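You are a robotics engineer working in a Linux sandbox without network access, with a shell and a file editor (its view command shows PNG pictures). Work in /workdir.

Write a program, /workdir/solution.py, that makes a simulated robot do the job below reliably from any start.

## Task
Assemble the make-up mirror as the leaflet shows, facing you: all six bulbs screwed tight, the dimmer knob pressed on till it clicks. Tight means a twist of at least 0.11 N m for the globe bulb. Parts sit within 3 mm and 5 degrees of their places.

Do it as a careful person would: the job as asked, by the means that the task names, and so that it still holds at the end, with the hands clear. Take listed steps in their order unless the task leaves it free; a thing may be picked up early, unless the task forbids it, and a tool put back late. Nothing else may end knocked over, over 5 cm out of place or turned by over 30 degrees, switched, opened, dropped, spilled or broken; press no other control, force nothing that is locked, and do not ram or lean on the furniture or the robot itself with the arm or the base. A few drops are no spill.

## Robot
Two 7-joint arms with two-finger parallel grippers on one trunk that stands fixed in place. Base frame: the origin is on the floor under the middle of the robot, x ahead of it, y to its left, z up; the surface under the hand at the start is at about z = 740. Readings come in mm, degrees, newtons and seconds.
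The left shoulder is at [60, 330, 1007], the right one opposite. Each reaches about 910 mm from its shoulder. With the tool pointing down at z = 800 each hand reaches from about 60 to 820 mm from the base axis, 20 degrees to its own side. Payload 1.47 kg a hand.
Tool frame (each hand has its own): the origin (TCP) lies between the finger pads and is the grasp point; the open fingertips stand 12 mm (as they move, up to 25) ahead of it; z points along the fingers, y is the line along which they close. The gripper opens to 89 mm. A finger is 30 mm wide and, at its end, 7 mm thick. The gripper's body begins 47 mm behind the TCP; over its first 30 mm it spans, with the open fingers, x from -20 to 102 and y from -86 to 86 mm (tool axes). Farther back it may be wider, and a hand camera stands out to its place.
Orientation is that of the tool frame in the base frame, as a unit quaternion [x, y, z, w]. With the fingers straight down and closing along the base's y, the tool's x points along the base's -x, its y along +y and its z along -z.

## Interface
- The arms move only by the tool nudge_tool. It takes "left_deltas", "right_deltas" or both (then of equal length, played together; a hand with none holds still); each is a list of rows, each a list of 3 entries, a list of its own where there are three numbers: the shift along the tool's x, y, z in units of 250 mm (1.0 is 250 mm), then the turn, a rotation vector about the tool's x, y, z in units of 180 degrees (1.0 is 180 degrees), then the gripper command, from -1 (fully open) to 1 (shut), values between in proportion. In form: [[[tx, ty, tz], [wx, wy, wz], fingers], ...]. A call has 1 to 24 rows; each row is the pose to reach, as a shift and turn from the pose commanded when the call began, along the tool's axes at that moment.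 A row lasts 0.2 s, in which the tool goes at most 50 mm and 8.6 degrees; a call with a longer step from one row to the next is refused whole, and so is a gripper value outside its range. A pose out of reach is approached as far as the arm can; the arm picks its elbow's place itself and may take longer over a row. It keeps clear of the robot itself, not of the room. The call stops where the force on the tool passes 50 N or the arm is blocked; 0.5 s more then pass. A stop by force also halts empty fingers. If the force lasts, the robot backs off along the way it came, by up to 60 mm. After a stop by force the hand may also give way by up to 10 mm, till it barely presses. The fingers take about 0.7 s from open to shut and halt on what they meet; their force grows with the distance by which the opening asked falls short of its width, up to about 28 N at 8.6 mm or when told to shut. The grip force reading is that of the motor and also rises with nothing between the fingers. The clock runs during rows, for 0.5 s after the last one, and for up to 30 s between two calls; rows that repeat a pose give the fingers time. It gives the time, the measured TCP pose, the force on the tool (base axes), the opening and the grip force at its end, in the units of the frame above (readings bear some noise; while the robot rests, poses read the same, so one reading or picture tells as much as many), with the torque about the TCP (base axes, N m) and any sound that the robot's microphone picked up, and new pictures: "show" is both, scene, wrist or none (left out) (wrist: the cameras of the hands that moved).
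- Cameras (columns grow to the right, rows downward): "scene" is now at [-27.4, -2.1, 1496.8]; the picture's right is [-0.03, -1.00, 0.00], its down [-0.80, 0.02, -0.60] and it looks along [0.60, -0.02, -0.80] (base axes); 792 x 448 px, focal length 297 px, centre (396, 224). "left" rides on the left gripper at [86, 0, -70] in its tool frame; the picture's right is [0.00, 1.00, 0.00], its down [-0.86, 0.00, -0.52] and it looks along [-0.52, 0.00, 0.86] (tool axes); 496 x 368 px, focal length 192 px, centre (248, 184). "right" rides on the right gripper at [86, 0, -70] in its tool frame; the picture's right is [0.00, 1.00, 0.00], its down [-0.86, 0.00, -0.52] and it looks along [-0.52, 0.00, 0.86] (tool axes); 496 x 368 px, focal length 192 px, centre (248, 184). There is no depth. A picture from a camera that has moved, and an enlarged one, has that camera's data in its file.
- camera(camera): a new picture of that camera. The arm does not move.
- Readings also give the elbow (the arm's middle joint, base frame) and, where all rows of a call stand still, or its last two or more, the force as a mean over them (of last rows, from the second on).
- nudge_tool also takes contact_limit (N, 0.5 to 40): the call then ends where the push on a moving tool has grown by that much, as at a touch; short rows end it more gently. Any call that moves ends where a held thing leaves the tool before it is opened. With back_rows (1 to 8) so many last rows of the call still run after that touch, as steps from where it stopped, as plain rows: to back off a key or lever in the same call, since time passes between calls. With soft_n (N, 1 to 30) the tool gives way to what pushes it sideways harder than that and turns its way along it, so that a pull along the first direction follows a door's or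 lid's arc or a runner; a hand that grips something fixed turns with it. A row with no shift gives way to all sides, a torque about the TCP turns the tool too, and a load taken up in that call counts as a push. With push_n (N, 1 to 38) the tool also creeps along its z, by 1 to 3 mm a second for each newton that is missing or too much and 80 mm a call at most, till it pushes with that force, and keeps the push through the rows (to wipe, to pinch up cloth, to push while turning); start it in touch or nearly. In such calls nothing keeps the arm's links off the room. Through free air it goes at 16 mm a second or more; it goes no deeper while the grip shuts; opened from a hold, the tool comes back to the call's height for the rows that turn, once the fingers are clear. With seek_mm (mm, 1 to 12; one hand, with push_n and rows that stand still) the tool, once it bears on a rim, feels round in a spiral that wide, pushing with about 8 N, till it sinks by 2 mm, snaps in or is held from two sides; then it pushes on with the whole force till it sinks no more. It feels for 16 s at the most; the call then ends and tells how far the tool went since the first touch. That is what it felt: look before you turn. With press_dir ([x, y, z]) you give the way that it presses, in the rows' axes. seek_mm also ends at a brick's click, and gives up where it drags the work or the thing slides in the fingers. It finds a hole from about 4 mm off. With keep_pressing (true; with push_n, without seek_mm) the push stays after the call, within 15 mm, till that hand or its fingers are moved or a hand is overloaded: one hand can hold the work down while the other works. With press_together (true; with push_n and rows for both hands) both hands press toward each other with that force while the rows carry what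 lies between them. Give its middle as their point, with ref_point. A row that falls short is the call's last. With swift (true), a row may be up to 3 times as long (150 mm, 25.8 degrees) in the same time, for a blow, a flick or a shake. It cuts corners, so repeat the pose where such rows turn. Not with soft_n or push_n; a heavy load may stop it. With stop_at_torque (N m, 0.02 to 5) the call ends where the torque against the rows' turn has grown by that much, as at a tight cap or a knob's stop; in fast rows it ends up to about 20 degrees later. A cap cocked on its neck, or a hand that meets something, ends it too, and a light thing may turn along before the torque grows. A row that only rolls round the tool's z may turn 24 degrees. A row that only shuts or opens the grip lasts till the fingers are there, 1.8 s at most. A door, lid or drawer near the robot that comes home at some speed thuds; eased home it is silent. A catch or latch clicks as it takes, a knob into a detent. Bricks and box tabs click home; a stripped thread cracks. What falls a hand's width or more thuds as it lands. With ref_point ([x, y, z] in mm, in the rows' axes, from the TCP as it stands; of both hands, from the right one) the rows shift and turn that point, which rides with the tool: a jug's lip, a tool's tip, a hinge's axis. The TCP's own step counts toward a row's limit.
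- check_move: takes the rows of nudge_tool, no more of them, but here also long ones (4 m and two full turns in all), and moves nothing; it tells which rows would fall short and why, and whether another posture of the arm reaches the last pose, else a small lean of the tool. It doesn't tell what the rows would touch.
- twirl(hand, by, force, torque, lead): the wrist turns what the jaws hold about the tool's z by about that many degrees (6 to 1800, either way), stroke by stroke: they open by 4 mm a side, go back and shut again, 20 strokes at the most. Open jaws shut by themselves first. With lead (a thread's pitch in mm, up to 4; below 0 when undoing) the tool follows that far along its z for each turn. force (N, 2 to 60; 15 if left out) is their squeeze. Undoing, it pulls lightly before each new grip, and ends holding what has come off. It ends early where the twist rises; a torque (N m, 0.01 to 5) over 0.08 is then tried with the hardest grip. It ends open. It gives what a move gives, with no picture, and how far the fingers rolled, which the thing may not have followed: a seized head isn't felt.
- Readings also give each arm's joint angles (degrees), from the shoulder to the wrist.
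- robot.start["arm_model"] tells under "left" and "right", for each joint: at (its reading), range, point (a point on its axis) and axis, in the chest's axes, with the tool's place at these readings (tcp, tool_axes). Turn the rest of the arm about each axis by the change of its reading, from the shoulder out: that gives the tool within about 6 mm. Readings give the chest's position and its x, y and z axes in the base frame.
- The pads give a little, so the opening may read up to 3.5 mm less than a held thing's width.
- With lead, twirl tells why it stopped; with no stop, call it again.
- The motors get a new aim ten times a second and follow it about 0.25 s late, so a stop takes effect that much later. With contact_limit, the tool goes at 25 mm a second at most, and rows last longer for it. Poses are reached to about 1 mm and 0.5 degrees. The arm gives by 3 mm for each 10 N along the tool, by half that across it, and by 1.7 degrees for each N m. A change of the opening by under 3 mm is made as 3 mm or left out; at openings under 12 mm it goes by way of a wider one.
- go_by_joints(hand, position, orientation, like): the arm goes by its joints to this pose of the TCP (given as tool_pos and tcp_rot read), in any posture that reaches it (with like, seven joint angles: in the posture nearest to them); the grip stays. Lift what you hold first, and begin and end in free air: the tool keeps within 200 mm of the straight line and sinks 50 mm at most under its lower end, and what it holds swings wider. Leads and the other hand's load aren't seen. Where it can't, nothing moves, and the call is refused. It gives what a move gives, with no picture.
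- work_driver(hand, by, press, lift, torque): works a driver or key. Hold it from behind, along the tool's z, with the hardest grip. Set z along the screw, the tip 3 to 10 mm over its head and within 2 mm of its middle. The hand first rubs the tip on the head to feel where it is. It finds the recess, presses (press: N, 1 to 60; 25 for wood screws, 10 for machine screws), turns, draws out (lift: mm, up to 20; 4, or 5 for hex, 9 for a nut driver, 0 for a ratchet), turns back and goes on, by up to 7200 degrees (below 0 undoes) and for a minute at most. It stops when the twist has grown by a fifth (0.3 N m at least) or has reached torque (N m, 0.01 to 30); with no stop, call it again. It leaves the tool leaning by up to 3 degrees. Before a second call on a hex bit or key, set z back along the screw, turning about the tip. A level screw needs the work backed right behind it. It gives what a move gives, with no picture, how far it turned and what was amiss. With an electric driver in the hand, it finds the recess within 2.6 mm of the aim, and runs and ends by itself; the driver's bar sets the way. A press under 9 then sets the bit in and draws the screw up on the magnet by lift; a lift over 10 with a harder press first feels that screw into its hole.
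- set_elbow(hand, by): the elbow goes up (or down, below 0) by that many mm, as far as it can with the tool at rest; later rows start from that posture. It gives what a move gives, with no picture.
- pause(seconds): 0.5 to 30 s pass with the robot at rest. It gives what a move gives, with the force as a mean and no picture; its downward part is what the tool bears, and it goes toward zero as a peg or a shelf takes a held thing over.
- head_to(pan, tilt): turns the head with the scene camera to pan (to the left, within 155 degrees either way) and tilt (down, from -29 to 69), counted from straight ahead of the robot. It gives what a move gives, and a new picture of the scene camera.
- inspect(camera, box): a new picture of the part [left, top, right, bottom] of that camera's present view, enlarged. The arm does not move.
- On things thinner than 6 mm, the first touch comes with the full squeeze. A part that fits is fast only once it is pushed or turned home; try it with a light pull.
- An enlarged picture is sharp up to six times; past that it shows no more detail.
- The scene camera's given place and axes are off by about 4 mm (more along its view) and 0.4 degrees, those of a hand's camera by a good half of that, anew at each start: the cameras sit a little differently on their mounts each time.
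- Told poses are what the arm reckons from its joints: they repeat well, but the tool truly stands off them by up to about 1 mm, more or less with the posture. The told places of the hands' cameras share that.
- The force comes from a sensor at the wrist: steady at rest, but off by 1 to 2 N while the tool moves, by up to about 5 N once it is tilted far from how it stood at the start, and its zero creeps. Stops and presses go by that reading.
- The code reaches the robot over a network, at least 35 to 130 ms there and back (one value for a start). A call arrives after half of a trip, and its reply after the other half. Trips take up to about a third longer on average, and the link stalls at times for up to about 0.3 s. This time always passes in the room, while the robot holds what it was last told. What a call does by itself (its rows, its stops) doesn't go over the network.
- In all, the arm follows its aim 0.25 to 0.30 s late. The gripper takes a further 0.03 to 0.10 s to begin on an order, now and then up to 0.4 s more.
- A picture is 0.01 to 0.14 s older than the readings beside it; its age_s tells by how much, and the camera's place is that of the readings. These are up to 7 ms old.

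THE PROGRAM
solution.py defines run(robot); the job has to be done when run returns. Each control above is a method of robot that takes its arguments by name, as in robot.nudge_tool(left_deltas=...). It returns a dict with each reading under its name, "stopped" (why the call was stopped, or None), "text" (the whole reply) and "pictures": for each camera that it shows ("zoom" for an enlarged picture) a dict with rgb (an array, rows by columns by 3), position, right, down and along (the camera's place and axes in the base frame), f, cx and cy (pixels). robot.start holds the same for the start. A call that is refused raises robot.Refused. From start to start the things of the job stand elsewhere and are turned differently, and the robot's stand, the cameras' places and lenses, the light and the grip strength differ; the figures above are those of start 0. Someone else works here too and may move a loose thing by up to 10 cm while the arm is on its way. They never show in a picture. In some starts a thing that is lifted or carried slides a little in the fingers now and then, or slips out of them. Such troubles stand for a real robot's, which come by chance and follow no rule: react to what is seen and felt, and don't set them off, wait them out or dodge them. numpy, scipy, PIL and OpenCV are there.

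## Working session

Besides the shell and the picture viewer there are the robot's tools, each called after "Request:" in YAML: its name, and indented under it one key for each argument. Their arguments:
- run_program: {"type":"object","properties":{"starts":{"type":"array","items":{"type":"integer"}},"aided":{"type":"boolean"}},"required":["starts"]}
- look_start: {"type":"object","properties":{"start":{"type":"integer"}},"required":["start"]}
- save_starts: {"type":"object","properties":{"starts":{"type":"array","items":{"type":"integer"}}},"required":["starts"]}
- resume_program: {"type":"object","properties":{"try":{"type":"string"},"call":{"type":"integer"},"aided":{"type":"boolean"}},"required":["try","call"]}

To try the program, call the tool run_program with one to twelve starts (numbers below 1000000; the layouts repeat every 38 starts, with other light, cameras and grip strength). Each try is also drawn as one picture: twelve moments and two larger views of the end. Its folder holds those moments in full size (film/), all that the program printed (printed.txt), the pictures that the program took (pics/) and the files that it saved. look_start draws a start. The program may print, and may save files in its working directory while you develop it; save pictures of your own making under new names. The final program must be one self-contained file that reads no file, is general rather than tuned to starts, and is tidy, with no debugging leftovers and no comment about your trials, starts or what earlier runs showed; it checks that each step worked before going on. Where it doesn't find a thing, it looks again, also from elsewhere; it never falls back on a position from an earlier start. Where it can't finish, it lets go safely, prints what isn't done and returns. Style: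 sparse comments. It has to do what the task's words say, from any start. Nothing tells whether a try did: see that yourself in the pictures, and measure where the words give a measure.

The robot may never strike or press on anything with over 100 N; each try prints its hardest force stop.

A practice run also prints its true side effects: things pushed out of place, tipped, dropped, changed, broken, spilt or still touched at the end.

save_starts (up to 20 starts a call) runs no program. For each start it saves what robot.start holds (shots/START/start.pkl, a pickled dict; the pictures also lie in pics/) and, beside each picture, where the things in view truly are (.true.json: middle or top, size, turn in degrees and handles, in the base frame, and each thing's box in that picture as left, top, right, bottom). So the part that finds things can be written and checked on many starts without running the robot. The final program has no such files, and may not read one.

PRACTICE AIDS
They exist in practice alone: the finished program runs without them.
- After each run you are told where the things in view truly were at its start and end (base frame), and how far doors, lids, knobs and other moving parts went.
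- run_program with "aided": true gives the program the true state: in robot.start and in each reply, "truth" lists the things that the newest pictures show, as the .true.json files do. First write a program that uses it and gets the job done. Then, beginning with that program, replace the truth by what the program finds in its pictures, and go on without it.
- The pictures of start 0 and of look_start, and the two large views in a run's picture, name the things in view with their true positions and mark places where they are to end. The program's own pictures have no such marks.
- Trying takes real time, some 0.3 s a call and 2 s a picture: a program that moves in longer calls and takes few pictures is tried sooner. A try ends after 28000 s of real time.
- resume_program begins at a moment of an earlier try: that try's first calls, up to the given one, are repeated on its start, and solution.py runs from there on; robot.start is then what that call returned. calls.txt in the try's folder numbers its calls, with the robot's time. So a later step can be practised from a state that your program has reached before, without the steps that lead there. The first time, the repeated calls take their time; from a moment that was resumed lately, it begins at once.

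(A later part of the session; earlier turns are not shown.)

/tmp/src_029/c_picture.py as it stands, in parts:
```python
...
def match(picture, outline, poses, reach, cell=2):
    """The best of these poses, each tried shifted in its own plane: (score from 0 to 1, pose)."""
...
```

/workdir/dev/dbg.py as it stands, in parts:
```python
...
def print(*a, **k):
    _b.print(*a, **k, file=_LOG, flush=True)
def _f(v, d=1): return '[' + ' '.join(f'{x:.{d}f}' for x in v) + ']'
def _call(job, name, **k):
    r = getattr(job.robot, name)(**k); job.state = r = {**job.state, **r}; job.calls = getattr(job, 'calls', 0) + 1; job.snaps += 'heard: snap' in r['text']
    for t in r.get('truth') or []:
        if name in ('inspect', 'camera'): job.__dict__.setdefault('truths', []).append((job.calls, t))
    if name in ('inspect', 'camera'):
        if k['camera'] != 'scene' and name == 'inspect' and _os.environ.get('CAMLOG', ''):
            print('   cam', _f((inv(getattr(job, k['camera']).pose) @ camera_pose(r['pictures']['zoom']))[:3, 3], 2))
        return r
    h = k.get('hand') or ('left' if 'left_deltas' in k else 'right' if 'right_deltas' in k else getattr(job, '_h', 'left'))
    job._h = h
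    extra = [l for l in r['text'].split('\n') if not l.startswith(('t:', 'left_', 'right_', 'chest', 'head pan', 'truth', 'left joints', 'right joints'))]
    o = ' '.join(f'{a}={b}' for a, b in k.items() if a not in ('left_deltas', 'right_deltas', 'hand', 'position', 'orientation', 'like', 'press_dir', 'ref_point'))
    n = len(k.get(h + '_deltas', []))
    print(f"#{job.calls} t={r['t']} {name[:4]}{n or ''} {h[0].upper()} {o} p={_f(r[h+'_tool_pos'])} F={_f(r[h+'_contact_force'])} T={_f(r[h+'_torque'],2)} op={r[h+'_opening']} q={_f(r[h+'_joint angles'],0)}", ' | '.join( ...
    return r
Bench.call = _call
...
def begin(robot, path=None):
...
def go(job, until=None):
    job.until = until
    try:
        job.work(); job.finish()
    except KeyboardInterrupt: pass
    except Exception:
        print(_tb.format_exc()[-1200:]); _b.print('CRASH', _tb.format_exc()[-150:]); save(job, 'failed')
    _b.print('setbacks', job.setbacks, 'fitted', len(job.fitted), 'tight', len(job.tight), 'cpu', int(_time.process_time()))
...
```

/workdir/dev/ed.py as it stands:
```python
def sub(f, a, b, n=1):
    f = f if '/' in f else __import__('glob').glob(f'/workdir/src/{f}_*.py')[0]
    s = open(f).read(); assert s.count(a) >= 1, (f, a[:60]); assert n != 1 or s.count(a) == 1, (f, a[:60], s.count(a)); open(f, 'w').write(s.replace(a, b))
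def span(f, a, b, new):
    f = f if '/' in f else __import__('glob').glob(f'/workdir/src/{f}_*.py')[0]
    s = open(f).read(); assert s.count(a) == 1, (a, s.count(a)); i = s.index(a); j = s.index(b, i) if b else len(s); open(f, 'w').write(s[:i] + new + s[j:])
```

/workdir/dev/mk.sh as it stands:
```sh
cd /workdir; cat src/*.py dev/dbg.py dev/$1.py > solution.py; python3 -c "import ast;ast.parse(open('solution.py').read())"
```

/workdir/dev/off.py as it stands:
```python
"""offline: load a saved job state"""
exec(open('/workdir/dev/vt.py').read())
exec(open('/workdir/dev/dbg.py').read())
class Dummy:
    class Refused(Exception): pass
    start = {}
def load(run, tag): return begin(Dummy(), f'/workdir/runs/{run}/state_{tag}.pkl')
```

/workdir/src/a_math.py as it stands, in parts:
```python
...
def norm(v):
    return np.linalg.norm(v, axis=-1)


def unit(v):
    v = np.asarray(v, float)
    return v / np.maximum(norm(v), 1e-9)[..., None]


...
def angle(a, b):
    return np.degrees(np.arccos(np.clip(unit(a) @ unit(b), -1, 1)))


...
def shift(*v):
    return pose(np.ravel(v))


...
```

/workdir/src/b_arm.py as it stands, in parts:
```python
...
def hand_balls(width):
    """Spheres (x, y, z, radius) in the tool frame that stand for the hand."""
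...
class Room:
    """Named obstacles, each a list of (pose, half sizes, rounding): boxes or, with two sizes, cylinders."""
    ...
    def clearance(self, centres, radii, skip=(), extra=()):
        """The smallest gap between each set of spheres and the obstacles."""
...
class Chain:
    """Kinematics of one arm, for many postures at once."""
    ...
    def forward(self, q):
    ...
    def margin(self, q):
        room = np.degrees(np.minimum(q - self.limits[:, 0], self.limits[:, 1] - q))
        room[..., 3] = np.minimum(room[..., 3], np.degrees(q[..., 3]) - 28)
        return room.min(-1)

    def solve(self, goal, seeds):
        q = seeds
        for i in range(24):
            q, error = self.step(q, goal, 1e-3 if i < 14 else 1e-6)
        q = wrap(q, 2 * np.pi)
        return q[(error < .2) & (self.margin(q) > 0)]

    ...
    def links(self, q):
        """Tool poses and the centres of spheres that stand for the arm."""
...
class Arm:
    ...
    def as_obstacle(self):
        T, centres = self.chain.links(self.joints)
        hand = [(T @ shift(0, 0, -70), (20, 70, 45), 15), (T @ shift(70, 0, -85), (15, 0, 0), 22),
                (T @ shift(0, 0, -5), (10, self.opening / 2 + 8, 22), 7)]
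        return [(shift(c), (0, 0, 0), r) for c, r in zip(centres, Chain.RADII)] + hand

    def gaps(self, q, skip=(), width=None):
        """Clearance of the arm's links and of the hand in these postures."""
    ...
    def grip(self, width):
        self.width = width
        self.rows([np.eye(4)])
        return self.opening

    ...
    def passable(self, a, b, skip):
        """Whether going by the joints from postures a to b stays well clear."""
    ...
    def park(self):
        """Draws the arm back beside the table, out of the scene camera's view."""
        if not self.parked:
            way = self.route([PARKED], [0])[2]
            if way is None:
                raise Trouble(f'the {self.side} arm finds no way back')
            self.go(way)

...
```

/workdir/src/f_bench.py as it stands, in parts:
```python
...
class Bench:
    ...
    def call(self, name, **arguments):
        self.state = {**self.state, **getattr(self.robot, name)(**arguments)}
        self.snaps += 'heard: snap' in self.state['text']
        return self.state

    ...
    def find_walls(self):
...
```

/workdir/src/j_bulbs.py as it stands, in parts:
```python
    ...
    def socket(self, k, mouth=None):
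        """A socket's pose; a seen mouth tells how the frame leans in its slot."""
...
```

```bash
cd /workdir; cat > dev/gb.py <<'E'
import re, glob, sys, numpy as np
rows=[]
for f in sorted(glob.glob('runs/03[01]_*/log.txt')):
    last={}; tl=None
    for l in open(f):
        m=re.match(r'#(\d+) t=([\d.]+) (\w+) ([LR]) .*?p=\[(.*?)\].*q=\[(.*?)\]',l)
        if not m: continue
        n,t,name,h=int(m[1]),float(m[2]),m[3],m[4]; q=np.array(m[6].split(),float); p=np.array(m[5].split(),float)
        if name=='go_b' and h in last and tl:
            d=np.abs(q-last[h][0]); rows.append((f[5:15],n,t-tl[1],n-tl[0],d.max(),d.argmax()+1,np.linalg.norm(p-last[h][1]),last[h][0],q))
        last[h]=(q,p); tl=(n,t)
A=np.array([(r[2],r[3],r[4],r[5],r[6]) for r in rows]); print(len(A))
c=A[A[:,1]==1]
for lo in range(0,260,20):
    s=c[(c[:,2]>=lo)&(c[:,2]<lo+20)]
    if len(s): print(lo,len(s),np.percentile(s[:,0],[0,25,50,75,100]).round(1))
for r in rows:
    if r[3]==1 and r[2]>1.5+r[4]/30: print(r)
E
python3 dev/gb.py | cut -c1-250; FAKE=1 python3 dev/w6.py | tail -42 | cut -c1-120
```

```text
482
0 18 [1.  1.1 1.2 1.7 2.9]
20 51 [1.2 1.5 1.6 2.2 3.7]
40 80 [1.6 1.8 1.9 2.4 3.7]
60 78 [2.  2.3 2.4 2.8 4.3]
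80 43 [2.4 2.6 2.8 3.  4.3]
100 27 [2.7 3.  3.2 3.5 4.8]
120 7 [3.2 3.3 3.4 3.5 3.7]
140 9 [3.7 4.  4.2 4.5 6.1]
160 3 [4.3 4.4 4.4 4.6 4.9]
180 2 [4.6 4.7 4.9 5.  5.1]
200 2 [5.2 5.5 5.9 6.2 6.6]
('030_start1', 381, 2.199999999999932, 1, np.float64(6.0), np.int64(5), np.float64(51.25280480129839), array([ -11.,   -3.,   52.,  161., -136.,   74.,   44.]), array([ -10.,   -3.,   52.,  162., -130.,   68.,   40.]))
('030_start1', 21, 3.700000000000003, 1, np.float64(57.0), np.int64(7), np.float64(365.2245747481952), array([ -7., -42.,  -0., 130.,  -0.,  92.,   0.]), array([  8.,  14.,  20.,  92.,  -5.,  75., -57.]))
('030_start1', 176, 3.1000000000000227, 1, np.float64(37.0), np.int64(5), np.float64(173.67673995097906), array([ 43.,  27., -71., 131.,  83.,  65.,  48.]), array([ 47.,  55., -60., 100.,  46.,  31.,  18.]))
('030_start1', 346, 4.199999999999932, 1, np.float64(74.0), np.int64(4), np.float64(743.4797172754613), array([  64.,   30.,  -21.,  115., -123.,   58.,  -33.]), array([   5.,   11.,   30.,   41.,  -84.,   80., -105.]))
('030_start3', 166, 2.6999999999999886, 1, np.float64(32.0), np.int64(1), np.float64(83.83352551336488), array([  94.,  -34., -117.,  126.,   23.,   45.,   92.]), array([ 62., -18., -86., 139.,  -0.,  38.,  80.]))
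('030_start3', 527, 3.3999999999999773, 1, np.float64(25.0), np.int64(3), np.float64(136.43306050954072), array([  29.,  -16.,   -1.,  173., -150.,   70.,   20.]), array([  23.,   -6.,   24.,  170., -153.,   76.,   25.]))
('030_start6', 16, 3.6999999999999993, 1, np.float64(55.0), np.int64(2), np.float64(497.71671661699287), array([ -8., -42.,   0., 130.,  -0.,  92.,   0.]), array([ 30.,  13.,  32.,  94.,  -7.,  75., -55.]))
('030_start6', 193, 2.400000000000034, 1, np.float64(20.0), np.int64(4), np.float64(103.2930297745206), array([ 37.,  61., -85., 135.,  84., 122.,  46.]), array([ 54.,  66., -95., 115.,  72., 123.,  62.]))
('030_start6', 549, 2.5, 1, np.float64(28.0), np.int64(2), np.float64(63.01571232637145), array([  92.,   10.,  -19.,  147., -104.,   82.,   35.]), array([ 71., -18.,  -6., 152., -96.,  61.,  52.]))
('031_start0', 260, 4.199999999999989, 1, np.float64(66.0), np.int64(4), np.float64(585.8556392149861), array([ 46.,   9., -10.,  68.,   1., 103., -54.]), array([  34.,   11.,  -62.,  134.,   37.,   44., -105.]))
('031_start0', 392, 3.199999999999932, 1, np.float64(23.0), np.int64(7), np.float64(48.2264450275987), array([  -7.,    8.,   54.,  149., -131.,   76.,  -24.]), array([  -3.,   10.,   63.,  144., -110.,   84.,  -47.]))
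('031_start0', 557, 3.0, 1, np.float64(27.0), np.int64(5), np.float64(50.59545434127459), array([  36.,    9.,   14.,  146., -128.,   76.,   40.]), array([  40.,    4.,   20.,  142., -101.,   79.,   50.]))
('031_start0', 613, 1.900000000000091, 1, np.float64(12.0), np.int64(2), np.float64(139.3094397375856), array([  52.,  -10.,   -1.,  132., -107.,   72.,   54.]), array([  53.,    2.,    2.,  133., -116.,   66.,   65.]))
('031_start2', 17, 3.700000000000003, 1, np.float64(55.0), np.int64(7), np.float64(451.2192371785582), array([ -8., -42.,   0., 130.,   0.,  92.,  -0.]), array([  5.,   9.,  52., 101.,  -7.,  74., -55.]))
('031_start2', 492, 2.5, 1, np.float64(13.0), np.int64(5), np.float64(86.26754893933175), array([ -75.,   -8.,  136.,  152., -115.,   76.,   34.]), array([ -73.,    2.,  133.,  158., -102.,   79.,   41.]))
('031_start4', 20, 4.300000000000001, 1, np.float64(66.0), np.int64(2), np.float64(478.74478587238946), array([ -7., -42.,  -0., 130.,  -0.,  92.,   0.]), array([ 47.,  24.,  -6.,  76.,   2.,  80., -61.]))
('031_start4', 230, 3.6999999999999886, 1, np.float64(28.0), np.int64(7), np.float64(141.47600503265562), array([ -72.,   83.,  102.,  129.,  -43.,   50., -133.]), array([ -51.,   58.,  113.,  112.,  -55.,   62., -105.]))
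('031_start4', 373, 3.5, 1, np.float64(50.0), np.int64(5), np.float64(79.29697346052998), array([  32.,   16.,   12.,  137., -134.,   73.,   45.]), array([ -8.,  12.,  57., 130., -84.,  73.,  94.]))
('031_start4', 548, 2.900000000000091, 1, np.float64(19.0), np.int64(5), np.float64(182.9680026671331), array([  78.,   16.,  -38.,  140., -134.,   64.,  -20.]), array([  89.,    3.,  -41.,  125., -115.,   62.,  -15.]))
('031_start5', 337, 3.6000000000000227, 1, np.float64(47.0), np.int64(5), np.float64(108.37508938865983), array([ -80.,    2.,  126.,  157., -132.,   74.,  -33.]), array([-76.,  20., 130., 156., -85.,  76., -26.]))
   [ 166.67 -322.59 1171.73] 60 mast 200.0
   [ 237.08 -304.1  1240.56] 58 mast 200.0
   [ 232.88 -252.15 1240.94] 58 mast 200.0
   [ 277.05 -326.39 1215.69] 58 mast 200.0
   [ 339.64 -251.06 1264.11] 55 mast 200.0
   [ 394.13 -205.94 1226.75] 50 mast 200.0
   [ 448.62 -160.83 1189.4 ] 48 frame 189.7
   [ 496.3  -121.35 1156.71] 46 frame 110.9
   [ 502.05  -66.31 1124.51] 46 frame 71.5
   [ 558.65 -120.   1142.22] 46 frame 66.7
   [ 581.28  -52.72 1093.26] 45 frame -9.6
   [ 569.12  -75.59 1062.78] 44 frame -2.9
   [ 556.96  -98.46 1032.3 ] 42 frame 23.7
[(29.7, 'bulb in socket 3'), (39.6, 'bulb in socket 5'), (48.9, 'frame')]
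[[  62.13  -14.      2.45  154.42 -110.08   74.54  -61.16]
 [ 105.36   -4.95  -50.19  142.53 -119.92   71.11 -156.61]]
[-42.  26.  62. 116. -29.  54.  92.] [ 551. -202.  871.] 68 60
[-33.  23.  57. 119. -36.  56.  79.] [ 528. -195.  854.] 91 44
[-25.  19.  52. 122. -43.  57.  66.] [ 511. -194.  847.] 81 40
[-16.  16.  47. 126. -49.  59.  54.] [ 499. -193.  848.] 76 43
[ -7.  13.  42. 129. -56.  61.  41.] [ 492. -191.  857.] 84 39
[  1.   9.  37. 132. -63.  63.  28.] [ 488. -186.  873.] 101 31
[ 10.   6.  32. 135. -70.  64.  15.] [ 485. -177.  893.] 122 52
[ 19.   3.  27. 138. -76.  66.   3.] [ 481. -163.  917.] 140 81
[ 27.  -1.  22. 142. -83.  68. -10.] [ 476. -146.  941.] 140 80
[ 36.  -4.  17. 145. -90.  69. -23.] [ 468. -125.  967.] 140 78
[ 45.  -7.  12. 148. -97.  71. -36.] [ 455. -102.  991.] 129 77
[  53.  -11.    7.  151. -103.   73.  -48.] [ 439.  -78. 1013.] 119 87
[  62.  -14.    2.  154. -110.   75.  -61.] [ 418.  -53. 1032.] 108 104
[  62.  -14.    2.  154. -110.   75.  -61.] [ 418.  -53. 1032.] 108 104
[  66.  -13.   -2.  153. -111.   74.  -69.] [ 424.  -50. 1031.] 114 99
[  69.  -12.   -6.  152. -112.   74.  -77.] [ 429.  -46. 1030.] 119 94
[  73.  -12.  -11.  151. -113.   74.  -85.] [ 435.  -44. 1029.] 124 88
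[  77.  -11.  -15.  150. -113.   73.  -93.] [ 441.  -41. 1028.] 128 83
[  80.  -10.  -19.  149. -114.   73. -101.] [ 447.  -38. 1028.] 132 78
[  84.   -9.  -24.  148. -115.   73. -109.] [ 453.  -36. 1027.] 137 74
[  87.   -9.  -28.  147. -116.   73. -117.] [ 460.  -34. 1027.] 141 70
[  91.   -8.  -33.  146. -117.   72. -125.] [ 466.  -32. 1027.] 145 67
[  95.   -7.  -37.  146. -117.   72. -133.] [ 473.  -31. 1028.] 149 62
[  98.   -6.  -41.  145. -118.   72. -141.] [ 480.  -29. 1029.] 152 56
[ 102.   -6.  -46.  144. -119.   71. -149.] [ 486.  -28. 1031.] 153 50
[ 105.   -5.  -50.  143. -120.   71. -157.] [ 493.  -27. 1034.] 155 43
```

```bash
cd /workdir; cat > dev/w7.py <<'E'
import os; os.environ['FAKE']='1'
exec(open('/workdir/dev/off.py').read())
job = load('031_start5', 'c489'); arm = job.right
print(np.degrees(arm.chain.limits).T)
q0 = np.radians([-42,26,62,116,-29,54,92]); qs = np.radians([4,33,31,90,-33,100,-42])
for s in np.arange(.9, 2.1, .1):
    q = q0 + (qs - q0) * s; T = arm.chain.forward(q[None])[0][0]
    print(round(s,1), np.degrees(q).round(), T[:3,3].round(), T[:3,2], T[:3,0], np.round(arm.gaps(q[None]))[:,0])
for w in ([62.13,-14.,2.45,154.42,-110.08,74.54,-61.16],[105.36,-4.95,-50.19,142.53,-119.92,71.11,-156.61]):
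    T = arm.chain.forward(np.radians([w]))[0][0]; print('target', T[:3,3], T[:3,2], T[:3,0])
    rng = np.random.default_rng(0); Q = arm.chain.solve(T, rng.uniform(*arm.chain.limits.T, (3000, 7)))
    d = Q - q0; s = np.clip((d @ (qs - q0)) / (d * d).sum(1), 0, 1); e = np.degrees(norm(q0 + d * s[:, None] - qs))
    for k in np.argsort(e)[:3]: print('   ', np.degrees(Q[k]).round(), s[k].round(2), e[k].round(1))
for k in range(6): print(k, job.socket(k)[:3,3])
E
python3 dev/w7.py; sed -n 497,501p runs/031_start5/calls.txt; grep "^#499" runs/031_start5/log.txt; sed -n 598,605p runs/031_start5/log.txt | cut -c1-200
```

```text
[[-175. -116. -175.   -3. -175.  -95. -175.]
 [ 175.  118.  175.  181.  175.  178.  175.]]
0.9 [ -1.  32.  34.  93. -33.  95. -29.] [ 509. -200.  889.] [-0.29 -0.52 -0.81] [ 0.24  0.78 -0.58] [-5. 35.]
1.0 [  4.  33.  31.  90. -33. 100. -42.] [ 504. -198.  899.] [-0.3  -0.57 -0.76] [ 0.   0.8 -0.6] [-10.  30.]
1.1 [  9.  34.  28.  87. -33. 105. -55.] [ 498. -196.  911.] [-0.32 -0.63 -0.71] [-0.24  0.78 -0.58] [-9. 31.]
1.2 [ 13.  34.  25.  85. -34. 109. -69.] [ 492. -192.  924.] [-0.32 -0.68 -0.66] [-0.46  0.72 -0.52] [-8. 40.]
1.3 [ 18.  35.  22.  82. -34. 114. -82.] [ 485. -186.  939.] [-0.33 -0.72 -0.61] [-0.64  0.64 -0.42] [-5. 35.]
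1.4 [ 22.  36.  19.  80. -35. 118. -96.] [ 478. -180.  955.] [-0.33 -0.76 -0.55] [-0.79  0.54 -0.28] [ 4. 33.]
1.5 [  27.   36.   16.   77.  -35.  123. -109.] [ 469. -172.  972.] [-0.33 -0.8  -0.5 ] [-0.89  0.44 -0.12] [15. 35.]
1.6 [  32.   37.   12.   74.  -35.  128. -122.] [ 459. -163.  991.] [-0.33 -0.83 -0.44] [-0.94  0.34  0.06] [26. 43.]
1.7 [  36.   38.    9.   72.  -36.  132. -136.] [ 447. -152. 1011.] [-0.33 -0.86 -0.39] [-0.94  0.25  0.24] [31. 54.]
1.8 [  41.   39.    6.   69.  -36.  137. -149.] [ 433. -140. 1031.] [-0.33 -0.88 -0.33] [-0.89  0.17  0.42] [33. 66.]
1.9 [  45.   39.    3.   67.  -37.  141. -163.] [ 417. -128. 1052.] [-0.33 -0.9  -0.28] [-0.8   0.11  0.59] [42. 83.]
2.0 [  50.   40.    0.   64.  -37.  146. -176.] [ 399. -114. 1074.] [-0.33 -0.92 -0.23] [-0.68  0.06  0.74] [ 58. 107.]
2.1 [  55.   41.   -3.   61.  -37.  151. -189.] [ 378. -100. 1095.] [-0.33 -0.92 -0.19] [-0.52  0.01  0.85] [ 80. 125.]
target [ 418.17  -53.05 1031.89] [ 1.   -0.01  0.01] [ 0.01 -0.42 -0.91]
    [  52.  -14.   12.  154. -109.   72.  -60.] 0.59 92.0
    [  53.  -14.   11.  154. -109.   73.  -61.] 0.59 92.0
    [  53.  -14.   11.  154. -109.   73.  -61.] 0.59 92.0
target [ 493.09  -26.67 1033.72] [ 1.   -0.    0.01] [-0.   -0.87  0.5 ]
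    [  59.   -3.   -5.  142. -119.   68. -155.] 0.47 72.2
    [  59.   -3.   -5.  142. -119.   68. -155.] 0.47 72.2
    [  58.   -3.   -4.  142. -119.   68. -155.] 0.47 72.2
0 [ 586.25  121.22 1034.42]
1 [ 586.12  -26.78 1034.43]
2 [586.9  121.22 944.42]
3 [586.77 -26.78 944.43]
4 [587.56 121.21 854.42]
5 [587.43 -26.79 854.43]
497 830.3 s nudge_tool
498 830.4 s inspect
499 838.3 s go_by_joints
500 840.2 s go_by_joints
501 841.7 s go_by_joints
#499 t=838.3 go_b R  p=[502.9 -193.6 898.1] F=[0.2 0.4 -0.5] T=[-0.07 0.04 -0.03] op=39.3 q=[4 33 31 90 -33 100 -42] the right wrist leant on something, up to 48 N | hardest press of base, trunk or arm so far: 44 N | stops so far: 1 | stopped (right hand): the arm was blocked (hand on something outside); the commanded pose is now the measured one
   check_bulb: grasp [-0.05 0.08 8.09] axis [-0.004 0.006 1.000]
#499 t=838.3 go_b R  p=[502.9 -193.6 898.1] F=[0.2 0.4 -0.5] T=[-0.07 0.04 -0.03] op=39.3 q=[4 33 31 90 -33 100 -42] the right wrist leant on something, up to 48 N | hardest press of base, trunk or ar
!! face_socket: stopped (right hand): the arm was blocked (hand on something outside); the commanded pose is now the measured one
!! fit_bulb: stopped (right hand): the arm was blocked (hand on something outside); the commanded pose is now the measured one
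Setback: stopped (right hand): the arm was blocked (hand on something outside); the commanded pose is now the measured one.
>> clear_hand left
>> clear_hand right
>> set_down right
```

```bash
cd /workdir; python3 - <<'E'
exec(open('dev/ed.py').read())
sub('dev/dbg.py', """    n = len(k.get(h + '_deltas', []))
""", """    n = len(k.get(h + '_deltas', []))
    if 'like' in k: o += f"like={_f(k['like'], 0)} off={np.abs(np.array(k['like']) - r[h + '_joint angles']).max():.0f}"
""")
sub('dev/dbg.py', """    r = getattr(job.robot, name)(**k); job.state""", """    try: r = getattr(job.robot, name)(**k)
    except job.robot.Refused as e: print('REFUSED', name, _f(k.get('like', []), 0), e); raise
    job.state""")
E
cat > dev/e18.py <<'E'
def run(robot):
    job = begin(robot); job.find_walls()
    for a in job.arms: a.park()
    job.room.things['high'] = [(shift(job.table + (500, 0, 0)), (500, 700, 230), 0)]
    rng = np.random.default_rng(int(abs(job.table[0]) + abs(job.table[1])))
    arm = job.right; arm.grip(40); job.room.things.pop('high'); arm.go([np.radians([-8, -20, 0, 90, 0, 60, 0])]); job.room.things['high'] = [(shift(job.table + (500, 0, 0)), (500, 700, 130), 0)]
    for i in range(110):
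        for _ in range(50):
            q = np.radians(rng.uniform([-110, -50, -150, 40, -165, -60, -165], [110, 90, 150, 160, 165, 150, 165], (400, 7)))
            q = arm.joints + (q - arm.joints) * rng.uniform(.4, 1)
            T = arm.chain.forward(q)[0]
            ok = (T[:, 0, 3] > 330) & (T[:, 1, 3] < 60) & (T[:, 2, 3] < 1250) & (T[:, 0, 2] > -.4)
            q = q[ok]
            q = q[np.minimum(*arm.gaps(q)) > 60] if len(q) else q
            if len(q):
                q = q[arm.passable(np.tile(arm.joints, (len(q), 1)), q, ())]
            if len(q): break
        q0, q = arm.joints, q[np.argmax(np.abs(q - arm.joints).max(1) * rng.uniform(.3, 1, len(q)))]
        job.call('pause', seconds=.5); t = job.state['t']; c = _time.process_time()
        P = q0 + (q - q0) * np.linspace(0, 1, 30)[:, None]; p = arm.chain.forward(P)[0][:, :3, 3]
        dev = norm(p - (p[0] + (p[-1] - p[0]) * np.linspace(0, 1, 30)[:, None])).max(); sink = min(p[0, 2], p[-1, 2]) - p[:, 2].min()
        try: arm.go([q], 0)
        except Trouble as e: print('TROUBLE', e)
        d = np.degrees(np.abs(arm.joints - q0).max())
        print('LEG', _f(np.degrees(q0), 0), _f(np.degrees(q), 0), _f(np.degrees(arm.joints - q), 0), f'd={d:.0f} dt={job.state["t"] - t:.1f} extra={job.state["t"] - t - 1 - d / 47:.1f} dev={dev:.0f} sink={sink:.0f}')
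E
sh dev/mk.sh e18
```

```text
(no output)
```

Request:
run_program:
  starts: [0,5]

```text
start 0: the program ran to its end; ended at 526 s after 225 calls; force stops 0; side effects: none; picture: runs/032_start0/film.png
truly, at the start (base frame, mm): mirror foot middle [672.0, 16.0, 767.0], turned -113.0 degrees; mirror frame middle [435.0, 36.0, 789.0], turned -2.0 degrees; ring dish middle [582.0, 330.0, 761.0], turned -88.0 degrees; dimmer knob middle [565.0, -215.0, 757.0], turned -179.0 degrees; globe bulb middle [352.0, 247.0, 756.0], turned 23.0 degrees; globe bulb middle [514.0, 334.0, 764.0], turned -65.0 degrees; globe bulb middle [576.0, 245.0, 766.0], turned 118.0 degrees; globe bulb middle [625.0, -181.0, 764.0], turned 157.0 degrees; globe bulb middle [554.0, -101.0, 756.0], turned 68.0 degrees; globe bulb middle [386.0, -377.0, 756.0], turned 124.0 degrees; grey bulb board middle [554.0, 299.0, 750.0], turned -88.0 degrees; black bulb board middle [555.0, -235.0, 750.0], turned -90.0 degrees; frame rest middle [434.0, 32.0, 756.0], turned -92.0 degrees; bulb mirror leaflet middle [815.0, 420.0, 873.0], turned -92.0 degrees
truly, at the end (base frame, mm): mirror foot middle [672.0, 16.0, 767.0], turned -113.0 degrees; mirror frame middle [435.0, 36.0, 789.0], turned -2.0 degrees; ring dish middle [582.0, 330.0, 761.0], turned -88.0 degrees; dimmer knob middle [565.0, -215.0, 757.0], turned -179.0 degrees; globe bulb middle [352.0, 247.0, 756.0], turned 23.0 degrees; globe bulb middle [514.0, 334.0, 764.0], turned -65.0 degrees; globe bulb middle [576.0, 245.0, 766.0], turned 118.0 degrees; globe bulb middle [625.0, -181.0, 764.0], turned 157.0 degrees; globe bulb middle [554.0, -101.0, 756.0], turned 68.0 degrees; globe bulb middle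 [386.0, -377.0, 756.0], turned 124.0 degrees; grey bulb board middle [554.0, 299.0, 750.0], turned -88.0 degrees; black bulb board middle [555.0, -235.0, 750.0], turned -90.0 degrees

start 5: the program ran to its end; ended at 527 s after 225 calls; force stops 0; side effects: none; picture: runs/032_start5/film.png
truly, at the start (base frame, mm): mirror foot middle [654.0, 23.0, 767.0], turned -7.0 degrees; mirror frame middle [406.0, 29.0, 789.0], turned 8.0 degrees; ring dish middle [535.0, 335.0, 761.0], turned -90.0 degrees; dimmer knob middle [527.0, -222.0, 757.0], turned -96.0 degrees; globe bulb middle [403.0, 335.0, 764.0], turned -156.0 degrees; globe bulb middle [311.0, 297.0, 756.0], turned 18.0 degrees; globe bulb middle [547.0, 244.0, 765.0], turned -11.0 degrees; globe bulb middle [427.0, -308.0, 764.0], turned -114.0 degrees; globe bulb middle [575.0, -306.0, 764.0], turned -170.0 degrees; globe bulb middle [587.0, -162.0, 764.0], turned 74.0 degrees; grey bulb board middle [505.0, 305.0, 750.0], turned -90.0 degrees; black bulb board middle [505.0, -235.0, 750.0], turned -90.0 degrees; frame rest middle [406.0, 25.0, 756.0], turned -82.0 degrees; bulb mirror leaflet middle [791.0, 406.0, 873.0], turned -82.0 degrees
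truly, at the end (base frame, mm): mirror foot middle [654.0, 23.0, 767.0], turned -7.0 degrees; mirror frame middle [406.0, 29.0, 789.0], turned 8.0 degrees; ring dish middle [535.0, 335.0, 761.0], turned -90.0 degrees; dimmer knob middle [527.0, -222.0, 757.0], turned -96.0 degrees; globe bulb middle [403.0, 335.0, 764.0], turned -156.0 degrees; globe bulb middle [311.0, 297.0, 756.0], turned 18.0 degrees; globe bulb middle [547.0, 244.0, 765.0], turned -11.0 degrees; globe bulb middle [427.0, -308.0, 764.0], turned -114.0 degrees; globe bulb middle [575.0, -306.0, 764.0], turned -170.0 degrees; globe bulb middle [587.0, -162.0, 764.0], turned 74.0 degrees; grey bulb board middle [505.0, 305.0, 750.0], turned -90.0 degrees
```

```bash
cd /workdir; cat runs/032_start*/log.txt | grep -c LEG; cat runs/032_start*/log.txt | grep -E "REFUSED|TROUBLE" | cut -c1-250 | head; python3 - <<'E'
import re,glob,numpy as np
R=[]
for f in glob.glob('runs/032_*/log.txt'):
    for l in open(f):
        if l.startswith('LEG'):
            v=[np.array(x.split(),float) for x in re.findall(r'\[(.*?)\]',l)]; k=dict(re.findall(r'(\w+)=([-\d.]+)',l)); R.append((np.abs(v[2]).max(),float(k['extra']),l.strip()))
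o=np.array([r[0] for r in R]); e=np.array([r[1] for r in R])
print(np.percentile(o,[50,75,90,95,100]),np.percentile(e,[0,25,50,75,90,95,100]))
for r in R:
    if r[0]>10 or abs(r[1])>.7: print(r[2])
E
```

```text
220
REFUSED go_by_joints [50 41 -6 85 -132 94 -43] it found no way there; nothing moved
TROUBLE a move was refused: it found no way there; nothing moved
[  2.   4.   9.  15. 265.] [-1.    -0.5   -0.4   -0.3   -0.3   -0.195  0.5  ]
LEG [18 22 -2 100 -76 53 -88] [37 -3 -50 129 -81 -5 55] [-15 0 15 1 4 -1 -3] d=140 dt=3.6 extra=-0.4 dev=25 sink=0
LEG [-46 13 64 119 -99 -37 72] [-88 -22 93 127 -13 -11 -37] [-1 -0 -3 -2 -25 -0 23] d=87 dt=2.9 extra=0.0 dev=80 sink=0
LEG [27 28 -24 71 5 58 -86] [83 -1 -72 112 18 67 88] [-12 0 12 0 0 -0 0] d=174 dt=4.2 extra=-0.5 dev=33 sink=0
LEG [-25 -19 44 113 -38 43 61] [34 -0 -35 114 53 33 -40] [-14 -0 14 0 0 0 -0] d=101 dt=2.9 extra=-0.2 dev=14 sink=0
LEG [-60 -8 55 114 -76 -22 -51] [36 -3 -30 108 112 12 -9] [-15 0 14 0 0 1 0] d=189 dt=4.5 extra=-0.5 dev=150 sink=0
LEG [40 -3 -36 88 -28 114 68] [-81 -3 88 98 29 63 -111] [44 2 -42 0 -3 -1 2] d=178 dt=4.2 extra=-0.6 dev=32 sink=10
LEG [58 32 -80 84 91 67 -57] [39 83 -86 48 141 -26 -73] [-8 -49 56 38 -265 74 206] d=215 dt=5.1 extra=-0.5 dev=107 sink=0
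LEG [34 30 -40 76 -56 38 61] [50 41 -6 85 -132 94 -43] [-17 -10 -34 -10 76 -56 104] d=0 dt=0.0 extra=-1.0 dev=73 sink=31
LEG [36 12 -34 85 -9 44 78] [67 2 -32 106 -89 49 -38] [-15 -0 15 0 -1 0 -0] d=116 dt=3.2 extra=-0.3 dev=25 sink=17
LEG [42 -9 -40 140 -136 62 94] [-6 55 58 92 -144 125 -82] [48 -16 -70 -4 45 -31 16] d=160 dt=4.0 extra=-0.4 dev=130 sink=0
LEG [-40 -7 60 121 44 32 94] [-46 -4 50 105 58 53 -47] [11 1 -10 -0 -1 -1 1] d=140 dt=3.6 extra=-0.4 dev=7 sink=0
LEG [12 8 26 127 6 6 108] [21 -13 -20 141 21 -10 -3] [-3 -0 -1 1 -17 -0 15] d=96 dt=3.0 extra=-0.0 dev=41 sink=0
LEG [0 18 55 105 -64 85 44] [40 14 -8 124 -75 127 149] [-62 12 70 -1 -11 20 4] d=109 dt=3.0 extra=-0.3 dev=58 sink=12
LEG [8 -13 39 138 -70 67 -97] [34 2 -24 103 -58 85 8] [-16 -0 17 -0 -0 0 0] d=105 dt=2.9 extra=-0.3 dev=32 sink=0
LEG [80 53 -101 88 20 79 65] [62 49 -80 87 -61 58 -27] [-21 -21 41 -1 -29 22 5] d=110 dt=3.0 extra=-0.3 dev=50 sink=0
LEG [81 -13 -67 134 63 11 21] [60 -1 -22 119 -36 71 15] [12 -0 -12 -0 -0 0 0] d=100 dt=2.8 extra=-0.3 dev=109 sink=25
LEG [38 30 -50 104 9 12 25] [-45 -1 85 120 68 -16 5] [16 0 -17 1 -5 -0 5] d=118 dt=3.4 extra=-0.1 dev=72 sink=30
```

```bash
cd /workdir; cat > dev/w8.py <<'E'
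import os, re, glob; os.environ['FAKE']='1'
exec(open('/workdir/dev/off.py').read())
job = load('031_start5', 'c32'); arm = job.right
R = []
for f in glob.glob('/workdir/runs/032_*/log.txt'):
    for l in open(f):
        if l.startswith('LEG'):
            v = [np.array(x.split(), float) for x in re.findall(r'\[(.*?)\]', l)]; R.append(v)
def feats(a, b):
    s = np.linspace(0, 1, 40)[:, None]; P = np.radians(a + (b - a) * s); T, C = arm.chain.links(P); B = hand_balls(40)
    H = B[:, :3] @ np.swapaxes(T[:, :3, :3], 1, 2) + T[:, None, :3, 3]
    own = (norm(H[:, :, None] - C[:, None, :9]) - B[None, :, None, 3] - Chain.RADII[None, None, :9]).min()
    wr = (norm(H[:, :, None] - C[:, None, 9:12]) - B[None, :, None, 3] - Chain.RADII[None, None, 9:12]).min()
    other = Room({'o': arm.other.as_obstacle()}); o = min(other.clearance(C[:, 1:], Chain.RADII[1:]).min(), other.clearance(H, B[:, 3]).min())
    m = Room({'m': job.room.things['mast']}).clearance(C[:, 1:], Chain.RADII[1:]).min()
    p = T[:, :3, 3]; dev = norm(p - (p[0] + (p[-1] - p[0]) * s)).max(); sink = min(p[0, 2], p[-1, 2]) - p[:, 2].min()
    Rr = Rotation.from_matrix(T[:, :3, :3]); from scipy.spatial.transform import Slerp
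    tilt = max(angle(z, w) for z, w in zip(T[:, :3, 2], unit(T[0, :3, 2] * (1 - s) + T[-1, :3, 2] * s)))
    return [own, wr, o, m, dev, sink, tilt, C[:, 4:6, 2].min(), C[:, 4:6, 1].max(), max(a[5], b[5]), arm.chain.margin(P).min(), np.abs(b - a).max(), np.abs(b - a).sum()]
names = 'own wr other mast dev sink tilt elbz elby j6 margin dmax dsum'.split()
F = np.array([feats(v[0], v[1]) for v in R]); off = np.array([np.abs(v[2]).max() for v in R])
sing = np.array([min(abs(v[1][1]), abs(v[1][5])) < 14 for v in R])
bad = (off > 18) & ~sing
print(' ' * 4, ' '.join(f'{n:>7}' for n in names))
for p in (0, 2, 10, 50, 90, 98, 100): print(f'{p:4}', ' '.join(f'{x:7.0f}' for x in np.percentile(F[~bad], p, axis=0)))
for i in np.flatnonzero(bad):
    print(' bad', ' '.join(f'{x:7.0f}' for x in F[i]), R[i][0], R[i][1])
    print('took', ' '.join(f'{x:7.0f}' for x in feats(R[i][0], R[i][1] + R[i][2])), R[i][1] + R[i][2])
print(np.sort(off[~sing]).astype(int))
E
python3 dev/w8.py | cut -c1-220
```

```text
         own      wr   other    mast     dev    sink    tilt    elbz    elby      j6  margin    dmax    dsum
   0      27      36      90      50       2       0       0    1122    -349     -31      21      64     124
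   2      86      52     200      62       8       0       1    1128    -318     -22      24      74     173
  10     114      53     200      86      24       0       2    1169    -283       7      30      93     214
  50     146      53     200     149      62       0      11    1259    -242      53      50     131     328
  90     161      53     200     200     131      18      27    1293    -161      99      66     194     471
  98     165      53     200     200     155      33      40    1298    -110     127      70     238     580
 100     165      53     200     200     169      36      79    1301     -79     148      72     298     655
 bad     131      53     200     139     106       0       8     995    -155      67      20      93     271 [ 58.  32. -80.  84.  91.  67. -57.] [ 39.  83. -86.  48. 141. -26. -73.]
took     155      53     200     141     215     100      73    1212    -183      67      42     215     505 [  31.   34.  -30.   86. -124.   48.  133.]
 bad     131      53     200     122      72      30      12    1191    -125      94      43     104     306 [ 34.  30. -40.  76. -56.  38.  61.] [  50.   41.   -6.   85. -132.   94.  -43.]
took     165      53     200     184       0       0       0    1223    -214      38      47       1       3 [ 33.  31. -40.  75. -56.  38.  61.]
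 bad      89      53     200     163     133       0      27    1121    -231     125      31     176     505 [  42.   -9.  -40.  140. -136.   62.   94.] [  -6.   55.   58.   92. -144.  125.  -82.]
took     131      53     200     149      79       0       8    1197    -150      94      39     160     357 [ 42.  39. -12.  88. -99.  94. -66.]
 bad      73      53     200     136      57      12       3    1265    -220     127      26     105     284 [  0.  18.  55. 105. -64.  85.  44.] [ 40.  14.  -8. 124. -75. 127. 149.]
took      30      37     200     176      57       5       4    1242    -261     147      22     109     248 [-22.  26.  62. 123. -86. 147. 153.]
 bad     146      53     200      63      49       0      10    1156     -90      79      59      92     238 [  80.   53. -101.   88.   20.   79.   65.] [ 62.  49. -80.  87. -61.  58. -27.]
took     145      53     200      63      99      18      19    1156     -90      80      58     110     326 [ 41.  28. -39.  86. -90.  80. -22.]
[  0   0   0   0   0   0   0   0   0   0   0   1   1   1   1   1   1   1   1   1   1   1   1   1   1   1   1   1   1   1   1   1   1   1   1   1   1   1   1   1   1   1   1   1   1   1   2   2   2
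   2   2   2   2   2   2   2   2   2   2   2   2   2   2   2   2   2   3   3   3   3   3   3   3   3   3   3   3   3   3   4   4   4   4   4   4   4   4   4   4   5   5   5   6   6   6   9  10  41
  70  70 104 265]
```

```bash
cd /workdir; cat >> dev/w8.py <<'E'
print()
for i in np.flatnonzero(bad):
    for tag, q in (('from', R[i][0]), ('like', R[i][1]), ('took', R[i][1] + R[i][2])):
        T, C = arm.chain.links(np.radians(q)); print(tag, q, 'elb', C[4:6].mean(0).round(), 'wr', C[10:12].mean(0).round(), 'tcp', T[:3, 3].round(), T[:3, 2], T[:3, 0])
    print()
import matplotlib; matplotlib.use('Agg'); import matplotlib.pyplot as plt
E
sed -i '$d' dev/w8.py; python3 dev/w8.py | tail -21 | cut -c1-200; grep -h -B3 -A3 "like=\[39 83\|like=\[62 49" runs/032_*/log.txt | cut -c1-260
```

```text
from [ 58.  32. -80.  84.  91.  67. -57.] elb [ 190. -219. 1251.] wr [ 526. -300. 1316.] tcp [ 741. -199. 1215.] [ 0.64  0.61 -0.47] [0.56 0.05 0.83]
like [ 39.  83. -86.  48. 141. -26. -73.] elb [ 319. -187. 1039.] wr [ 669. -164. 1060.] tcp [ 829. -342. 1157.] [ 0.82 -0.51  0.25] [-0.11  0.29  0.95]
took [  31.   34.  -30.   86. -124.   48.  133.] elb [ 246. -249. 1225.] wr [ 588. -239. 1146.] tcp [ 830. -331. 1146.] [ 0.83 -0.49  0.25] [-0.1   0.3   0.95]

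from [ 34.  30. -40.  76. -56.  38.  61.] elb [ 229. -257. 1241.] wr [ 580. -263. 1257.] tcp [ 805. -373. 1195.] [ 0.69 -0.66 -0.29] [0.46 0.1  0.88]
like [  50.   41.   -6.   85. -132.   94.  -43.] elb [ 213. -156. 1194.] wr [ 446.   68. 1056.] tcp [ 677.   46. 1171.] [ 0.73 -0.25  0.63] [ 0.61 -0.16 -0.77]
took [ 33.  31. -40.  75. -56.  38.  61.] elb [ 234. -257. 1237.] wr [ 585. -268. 1255.] tcp [ 808. -381. 1194.] [ 0.69 -0.67 -0.28] [0.46 0.11 0.88]

from [  42.   -9.  -40.  140. -136.   62.   94.] elb [  78. -359. 1303.] wr [ 380. -329. 1126.] tcp [ 608. -443. 1084.] [ 0.8  -0.59  0.08] [0.42 0.65 0.63]
like [  -6.   55.   58.   92. -144.  125.  -82.] elb [ 319. -313. 1152.] wr [ 507.  -38. 1040.] tcp [ 705. -197. 1087.] [ 0.55 -0.78  0.3 ] [-0.02 -0.37 -0.93]
took [ 42.  39. -12.  88. -99.  94. -66.] elb [ 234. -188. 1202.] wr [ 515.  -30. 1063.] tcp [ 707. -200. 1092.] [ 0.55 -0.78  0.29] [-0.01 -0.36 -0.93]

from [  0.  18.  55. 105. -64.  85.  44.] elb [ 179. -287. 1276.] wr [ 366.    0. 1201.] tcp [ 531.  -68. 1015.] [ 0.54 -0.54 -0.64] [0.8  0.56 0.21]
like [ 40.  14.  -8. 124. -75. 127. 149.] elb [ 158. -258. 1279.] wr [ 404. -110. 1077.] tcp [ 440. -364. 1108.] [-0.07 -0.94  0.33] [-0.2   0.34  0.92]
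took [-22.  26.  62. 123. -86. 147. 153.] elb [ 217. -343. 1260.] wr [ 405. -106. 1083.] tcp [ 442. -360. 1107.] [-0.05 -0.95  0.32] [-0.22  0.32  0.92]

from [  80.   53. -101.   88.   20.   79.   65.] elb [ 150. -114. 1191.] wr [ 484. -140. 1297.] tcp [ 600. -299. 1129.] [ 0.18 -0.6  -0.78] [ 0.11 -0.78  0.62]
like [ 62.  49. -80.  87. -61.  58. -27.] elb [ 212. -154. 1192.] wr [ 558. -213. 1211.] tcp [ 694. -429. 1247.] [ 0.26 -0.94  0.23] [ 0.75  0.05 -0.65]
took [ 41.  28. -39.  86. -90.  80. -22.] elb [ 213. -241. 1247.] wr [ 562. -218. 1213.] tcp [ 695. -437. 1245.] [ 0.25 -0.94  0.24] [ 0.75  0.03 -0.66]

#157 t=362.5 go_b R like=[79 54 -102 87 22 80 64] off=1 p=[599.9 -303.8 1133.0] F=[0.1 0.3 -0.3] T=[-0.09 0.00 -0.05] op=40.0 q=[80 53 -101 88 20 79 65] 
LEG [94 28 -90 108 -14 61 -16] [79 54 -102 87 22 80 64] [0 -1 1 0 -1 -1 1] d=81 dt=2.5 extra=-0.2 dev=24 sink=0
#158 t=363.6 paus R seconds=0.5 p=[599.9 -303.8 1132.8] F=[0.1 0.3 0.0] T=[-0.06 0.01 -0.04] op=40.0 q=[80 53 -101 88 20 79 65] 
#159 t=366.6 go_b R like=[62 49 -80 87 -61 58 -27] off=41 p=[696.2 -426.3 1241.5] F=[0.3 0.0 -0.3] T=[-0.12 -0.02 -0.10] op=40.0 q=[41 28 -38 86 -89 80 -21] 
LEG [80 53 -101 88 20 79 65] [62 49 -80 87 -61 58 -27] [-21 -21 41 -1 -29 22 5] d=110 dt=3.0 extra=-0.3 dev=50 sink=0
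#160 t=367.8 paus R seconds=0.5 p=[696.1 -426.1 1241.4] F=[0.4 0.1 0.0] T=[-0.08 -0.01 -0.11] op=40.0 q=[42 28 -38 86 -89 80 -21] 
#161 t=370.7 go_b R like=[7 25 1 75 17 71 -38] off=1 p=[682.7 -183.8 1041.0] F=[0.4 0.1 0.5] T=[-0.03 0.08 0.04] op=40.0 q=[8 25 -0 75 18 71 -39] 
--
#135 t=319.8 go_b R like=[59 35 -84 85 94 70 -57] off=4 p=[739.5 -194.5 1213.0] F=[0.8 -0.8 0.0] T=[0.06 0.07 0.17] op=40.0 q=[58 32 -80 84 91 67 -57] 
LEG [51 6 -26 119 -1 8 71] [59 35 -84 85 94 70 -57] [-1 -3 4 -0 -3 -3 -0] d=128 dt=3.4 extra=-0.3 dev=141 sink=32
#136 t=320.9 paus R seconds=0.5 p=[739.5 -194.7 1212.8] F=[0.8 -0.9 0.0] T=[0.06 0.08 0.17] op=40.0 q=[58 32 -80 84 91 67 -57] 
#137 t=326.0 go_b R like=[39 83 -86 48 141 -26 -73] off=265 p=[829.2 -342.3 1158.9] F=[1.4 -1.4 -0.3] T=[-0.06 -0.10 0.05] op=40.0 q=[30 34 -30 85 -124 48 133] 
LEG [58 32 -80 84 91 67 -57] [39 83 -86 48 141 -26 -73] [-8 -49 56 38 -265 74 206] d=215 dt=5.1 extra=-0.5 dev=107 sink=0
#138 t=327.1 paus R seconds=0.5 p=[829.2 -342.5 1158.9] F=[1.3 -1.4 -0.3] T=[-0.05 -0.09 0.05] op=40.0 q=[30 34 -30 85 -124 48 133] 
#139 t=329.9 go_b R like=[21 11 -8 115 -137 8 30] off=0 p=[657.3 -167.0 968.3] F=[1.1 -1.0 -0.1] T=[0.08 0.04 0.14] op=40.0 q=[21 11 -8 115 -137 8 30] 
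```

```bash
cd /workdir; cat > dev/e19.py <<'E'
def run(robot):
    job = begin(robot); job.find_walls()
    for a in job.arms: a.park()
    arm = job.right; arm.grip(40); arm.go([np.radians([-8, -20, 0, 90, 0, 60, 0])])
    cases = [([58,32,-80,84,91,67,-57],[39,83,-86,48,141,-26,-73]), ([34,30,-40,76,-56,38,61],[50,41,-6,85,-132,94,-43]),
             ([42,-9,-40,140,-136,62,94],[-6,55,58,92,-144,125,-82]), ([0,18,55,105,-64,85,44],[40,14,-8,124,-75,127,149]), ([80,53,-101,88,20,79,65],[62,49,-80,87,-61,58,-27])]
    def steps(q, n):
        q0 = arm.joints
        for s in np.arange(1, n + 1) / n:
            try: arm.go([q0 + (q - q0) * s], 0)
            except Trouble as e: print('TROUBLE', e)
    def safe(q):
        steps(np.radians([0, 0, 0, 100, 0, 60, 0]), 2); steps(q, 2)
    for a, b in np.radians(cases):
        print('=== case', np.degrees(a), np.degrees(b))
        safe(a); print('-- direct'); steps(b, 1)
        safe(a); print('-- in 6'); steps(b, 6)
        print('-- back'); steps(a, 1)
E
sh dev/mk.sh e19
```

```text
(no output)
```

Request:
run_program:
  starts: [0]
  aided: true

```text
start 0: the program ran to its end; ended at 155 s after 85 calls; force stops 0; side effects: none; picture: runs/033_start0/film.png
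truly, at the start (base frame, mm): mirror foot middle [672.0, 16.0, 767.0], turned -113.0 degrees; mirror frame middle [435.0, 36.0, 789.0], turned -2.0 degrees; ring dish middle [582.0, 330.0, 761.0], turned -88.0 degrees; dimmer knob middle [565.0, -215.0, 757.0], turned -179.0 degrees; globe bulb middle [352.0, 247.0, 756.0], turned 23.0 degrees; globe bulb middle [514.0, 334.0, 764.0], turned -65.0 degrees; globe bulb middle [576.0, 245.0, 766.0], turned 118.0 degrees; globe bulb middle [625.0, -181.0, 764.0], turned 157.0 degrees; globe bulb middle [554.0, -101.0, 756.0], turned 68.0 degrees; globe bulb middle [386.0, -377.0, 756.0], turned 124.0 degrees; grey bulb board middle [554.0, 299.0, 750.0], turned -88.0 degrees; black bulb board middle [555.0, -235.0, 750.0], turned -90.0 degrees; frame rest middle [434.0, 32.0, 756.0], turned -92.0 degrees; bulb mirror leaflet middle [815.0, 420.0, 873.0], turned -92.0 degrees
truly, at the end (base frame, mm): mirror foot middle [672.0, 16.0, 767.0], turned -113.0 degrees; mirror frame middle [435.0, 36.0, 789.0], turned -2.0 degrees; ring dish middle [582.0, 330.0, 761.0], turned -88.0 degrees; dimmer knob middle [565.0, -215.0, 757.0], turned -179.0 degrees; globe bulb middle [352.0, 247.0, 756.0], turned 23.0 degrees; globe bulb middle [514.0, 334.0, 764.0], turned -65.0 degrees; globe bulb middle [576.0, 245.0, 766.0], turned 118.0 degrees; globe bulb middle [625.0, -181.0, 764.0], turned 157.0 degrees; globe bulb middle [554.0, -101.0, 756.0], turned 68.0 degrees; globe bulb middle [386.0, -377.0, 756.0], turned 124.0 degrees; black bulb board middle [555.0, -235.0, 750.0], turned -90.0 degrees; pyjama shorts middle [706.0, -467.0, 774.0], its own corners (two of the hem, then the upper outer ends) [[716.0, -421.0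, 741.0], [587.0, -430.0, 741.0], [588.0, -534.0, 745.0], [736.0, -560.0, 742.0]], the middle of its top edge [630.0, -487.0, 741.0], 18% lying open; grey bulb board middle [554.0, 299.0, 750.0], turned -88.0 degrees
```

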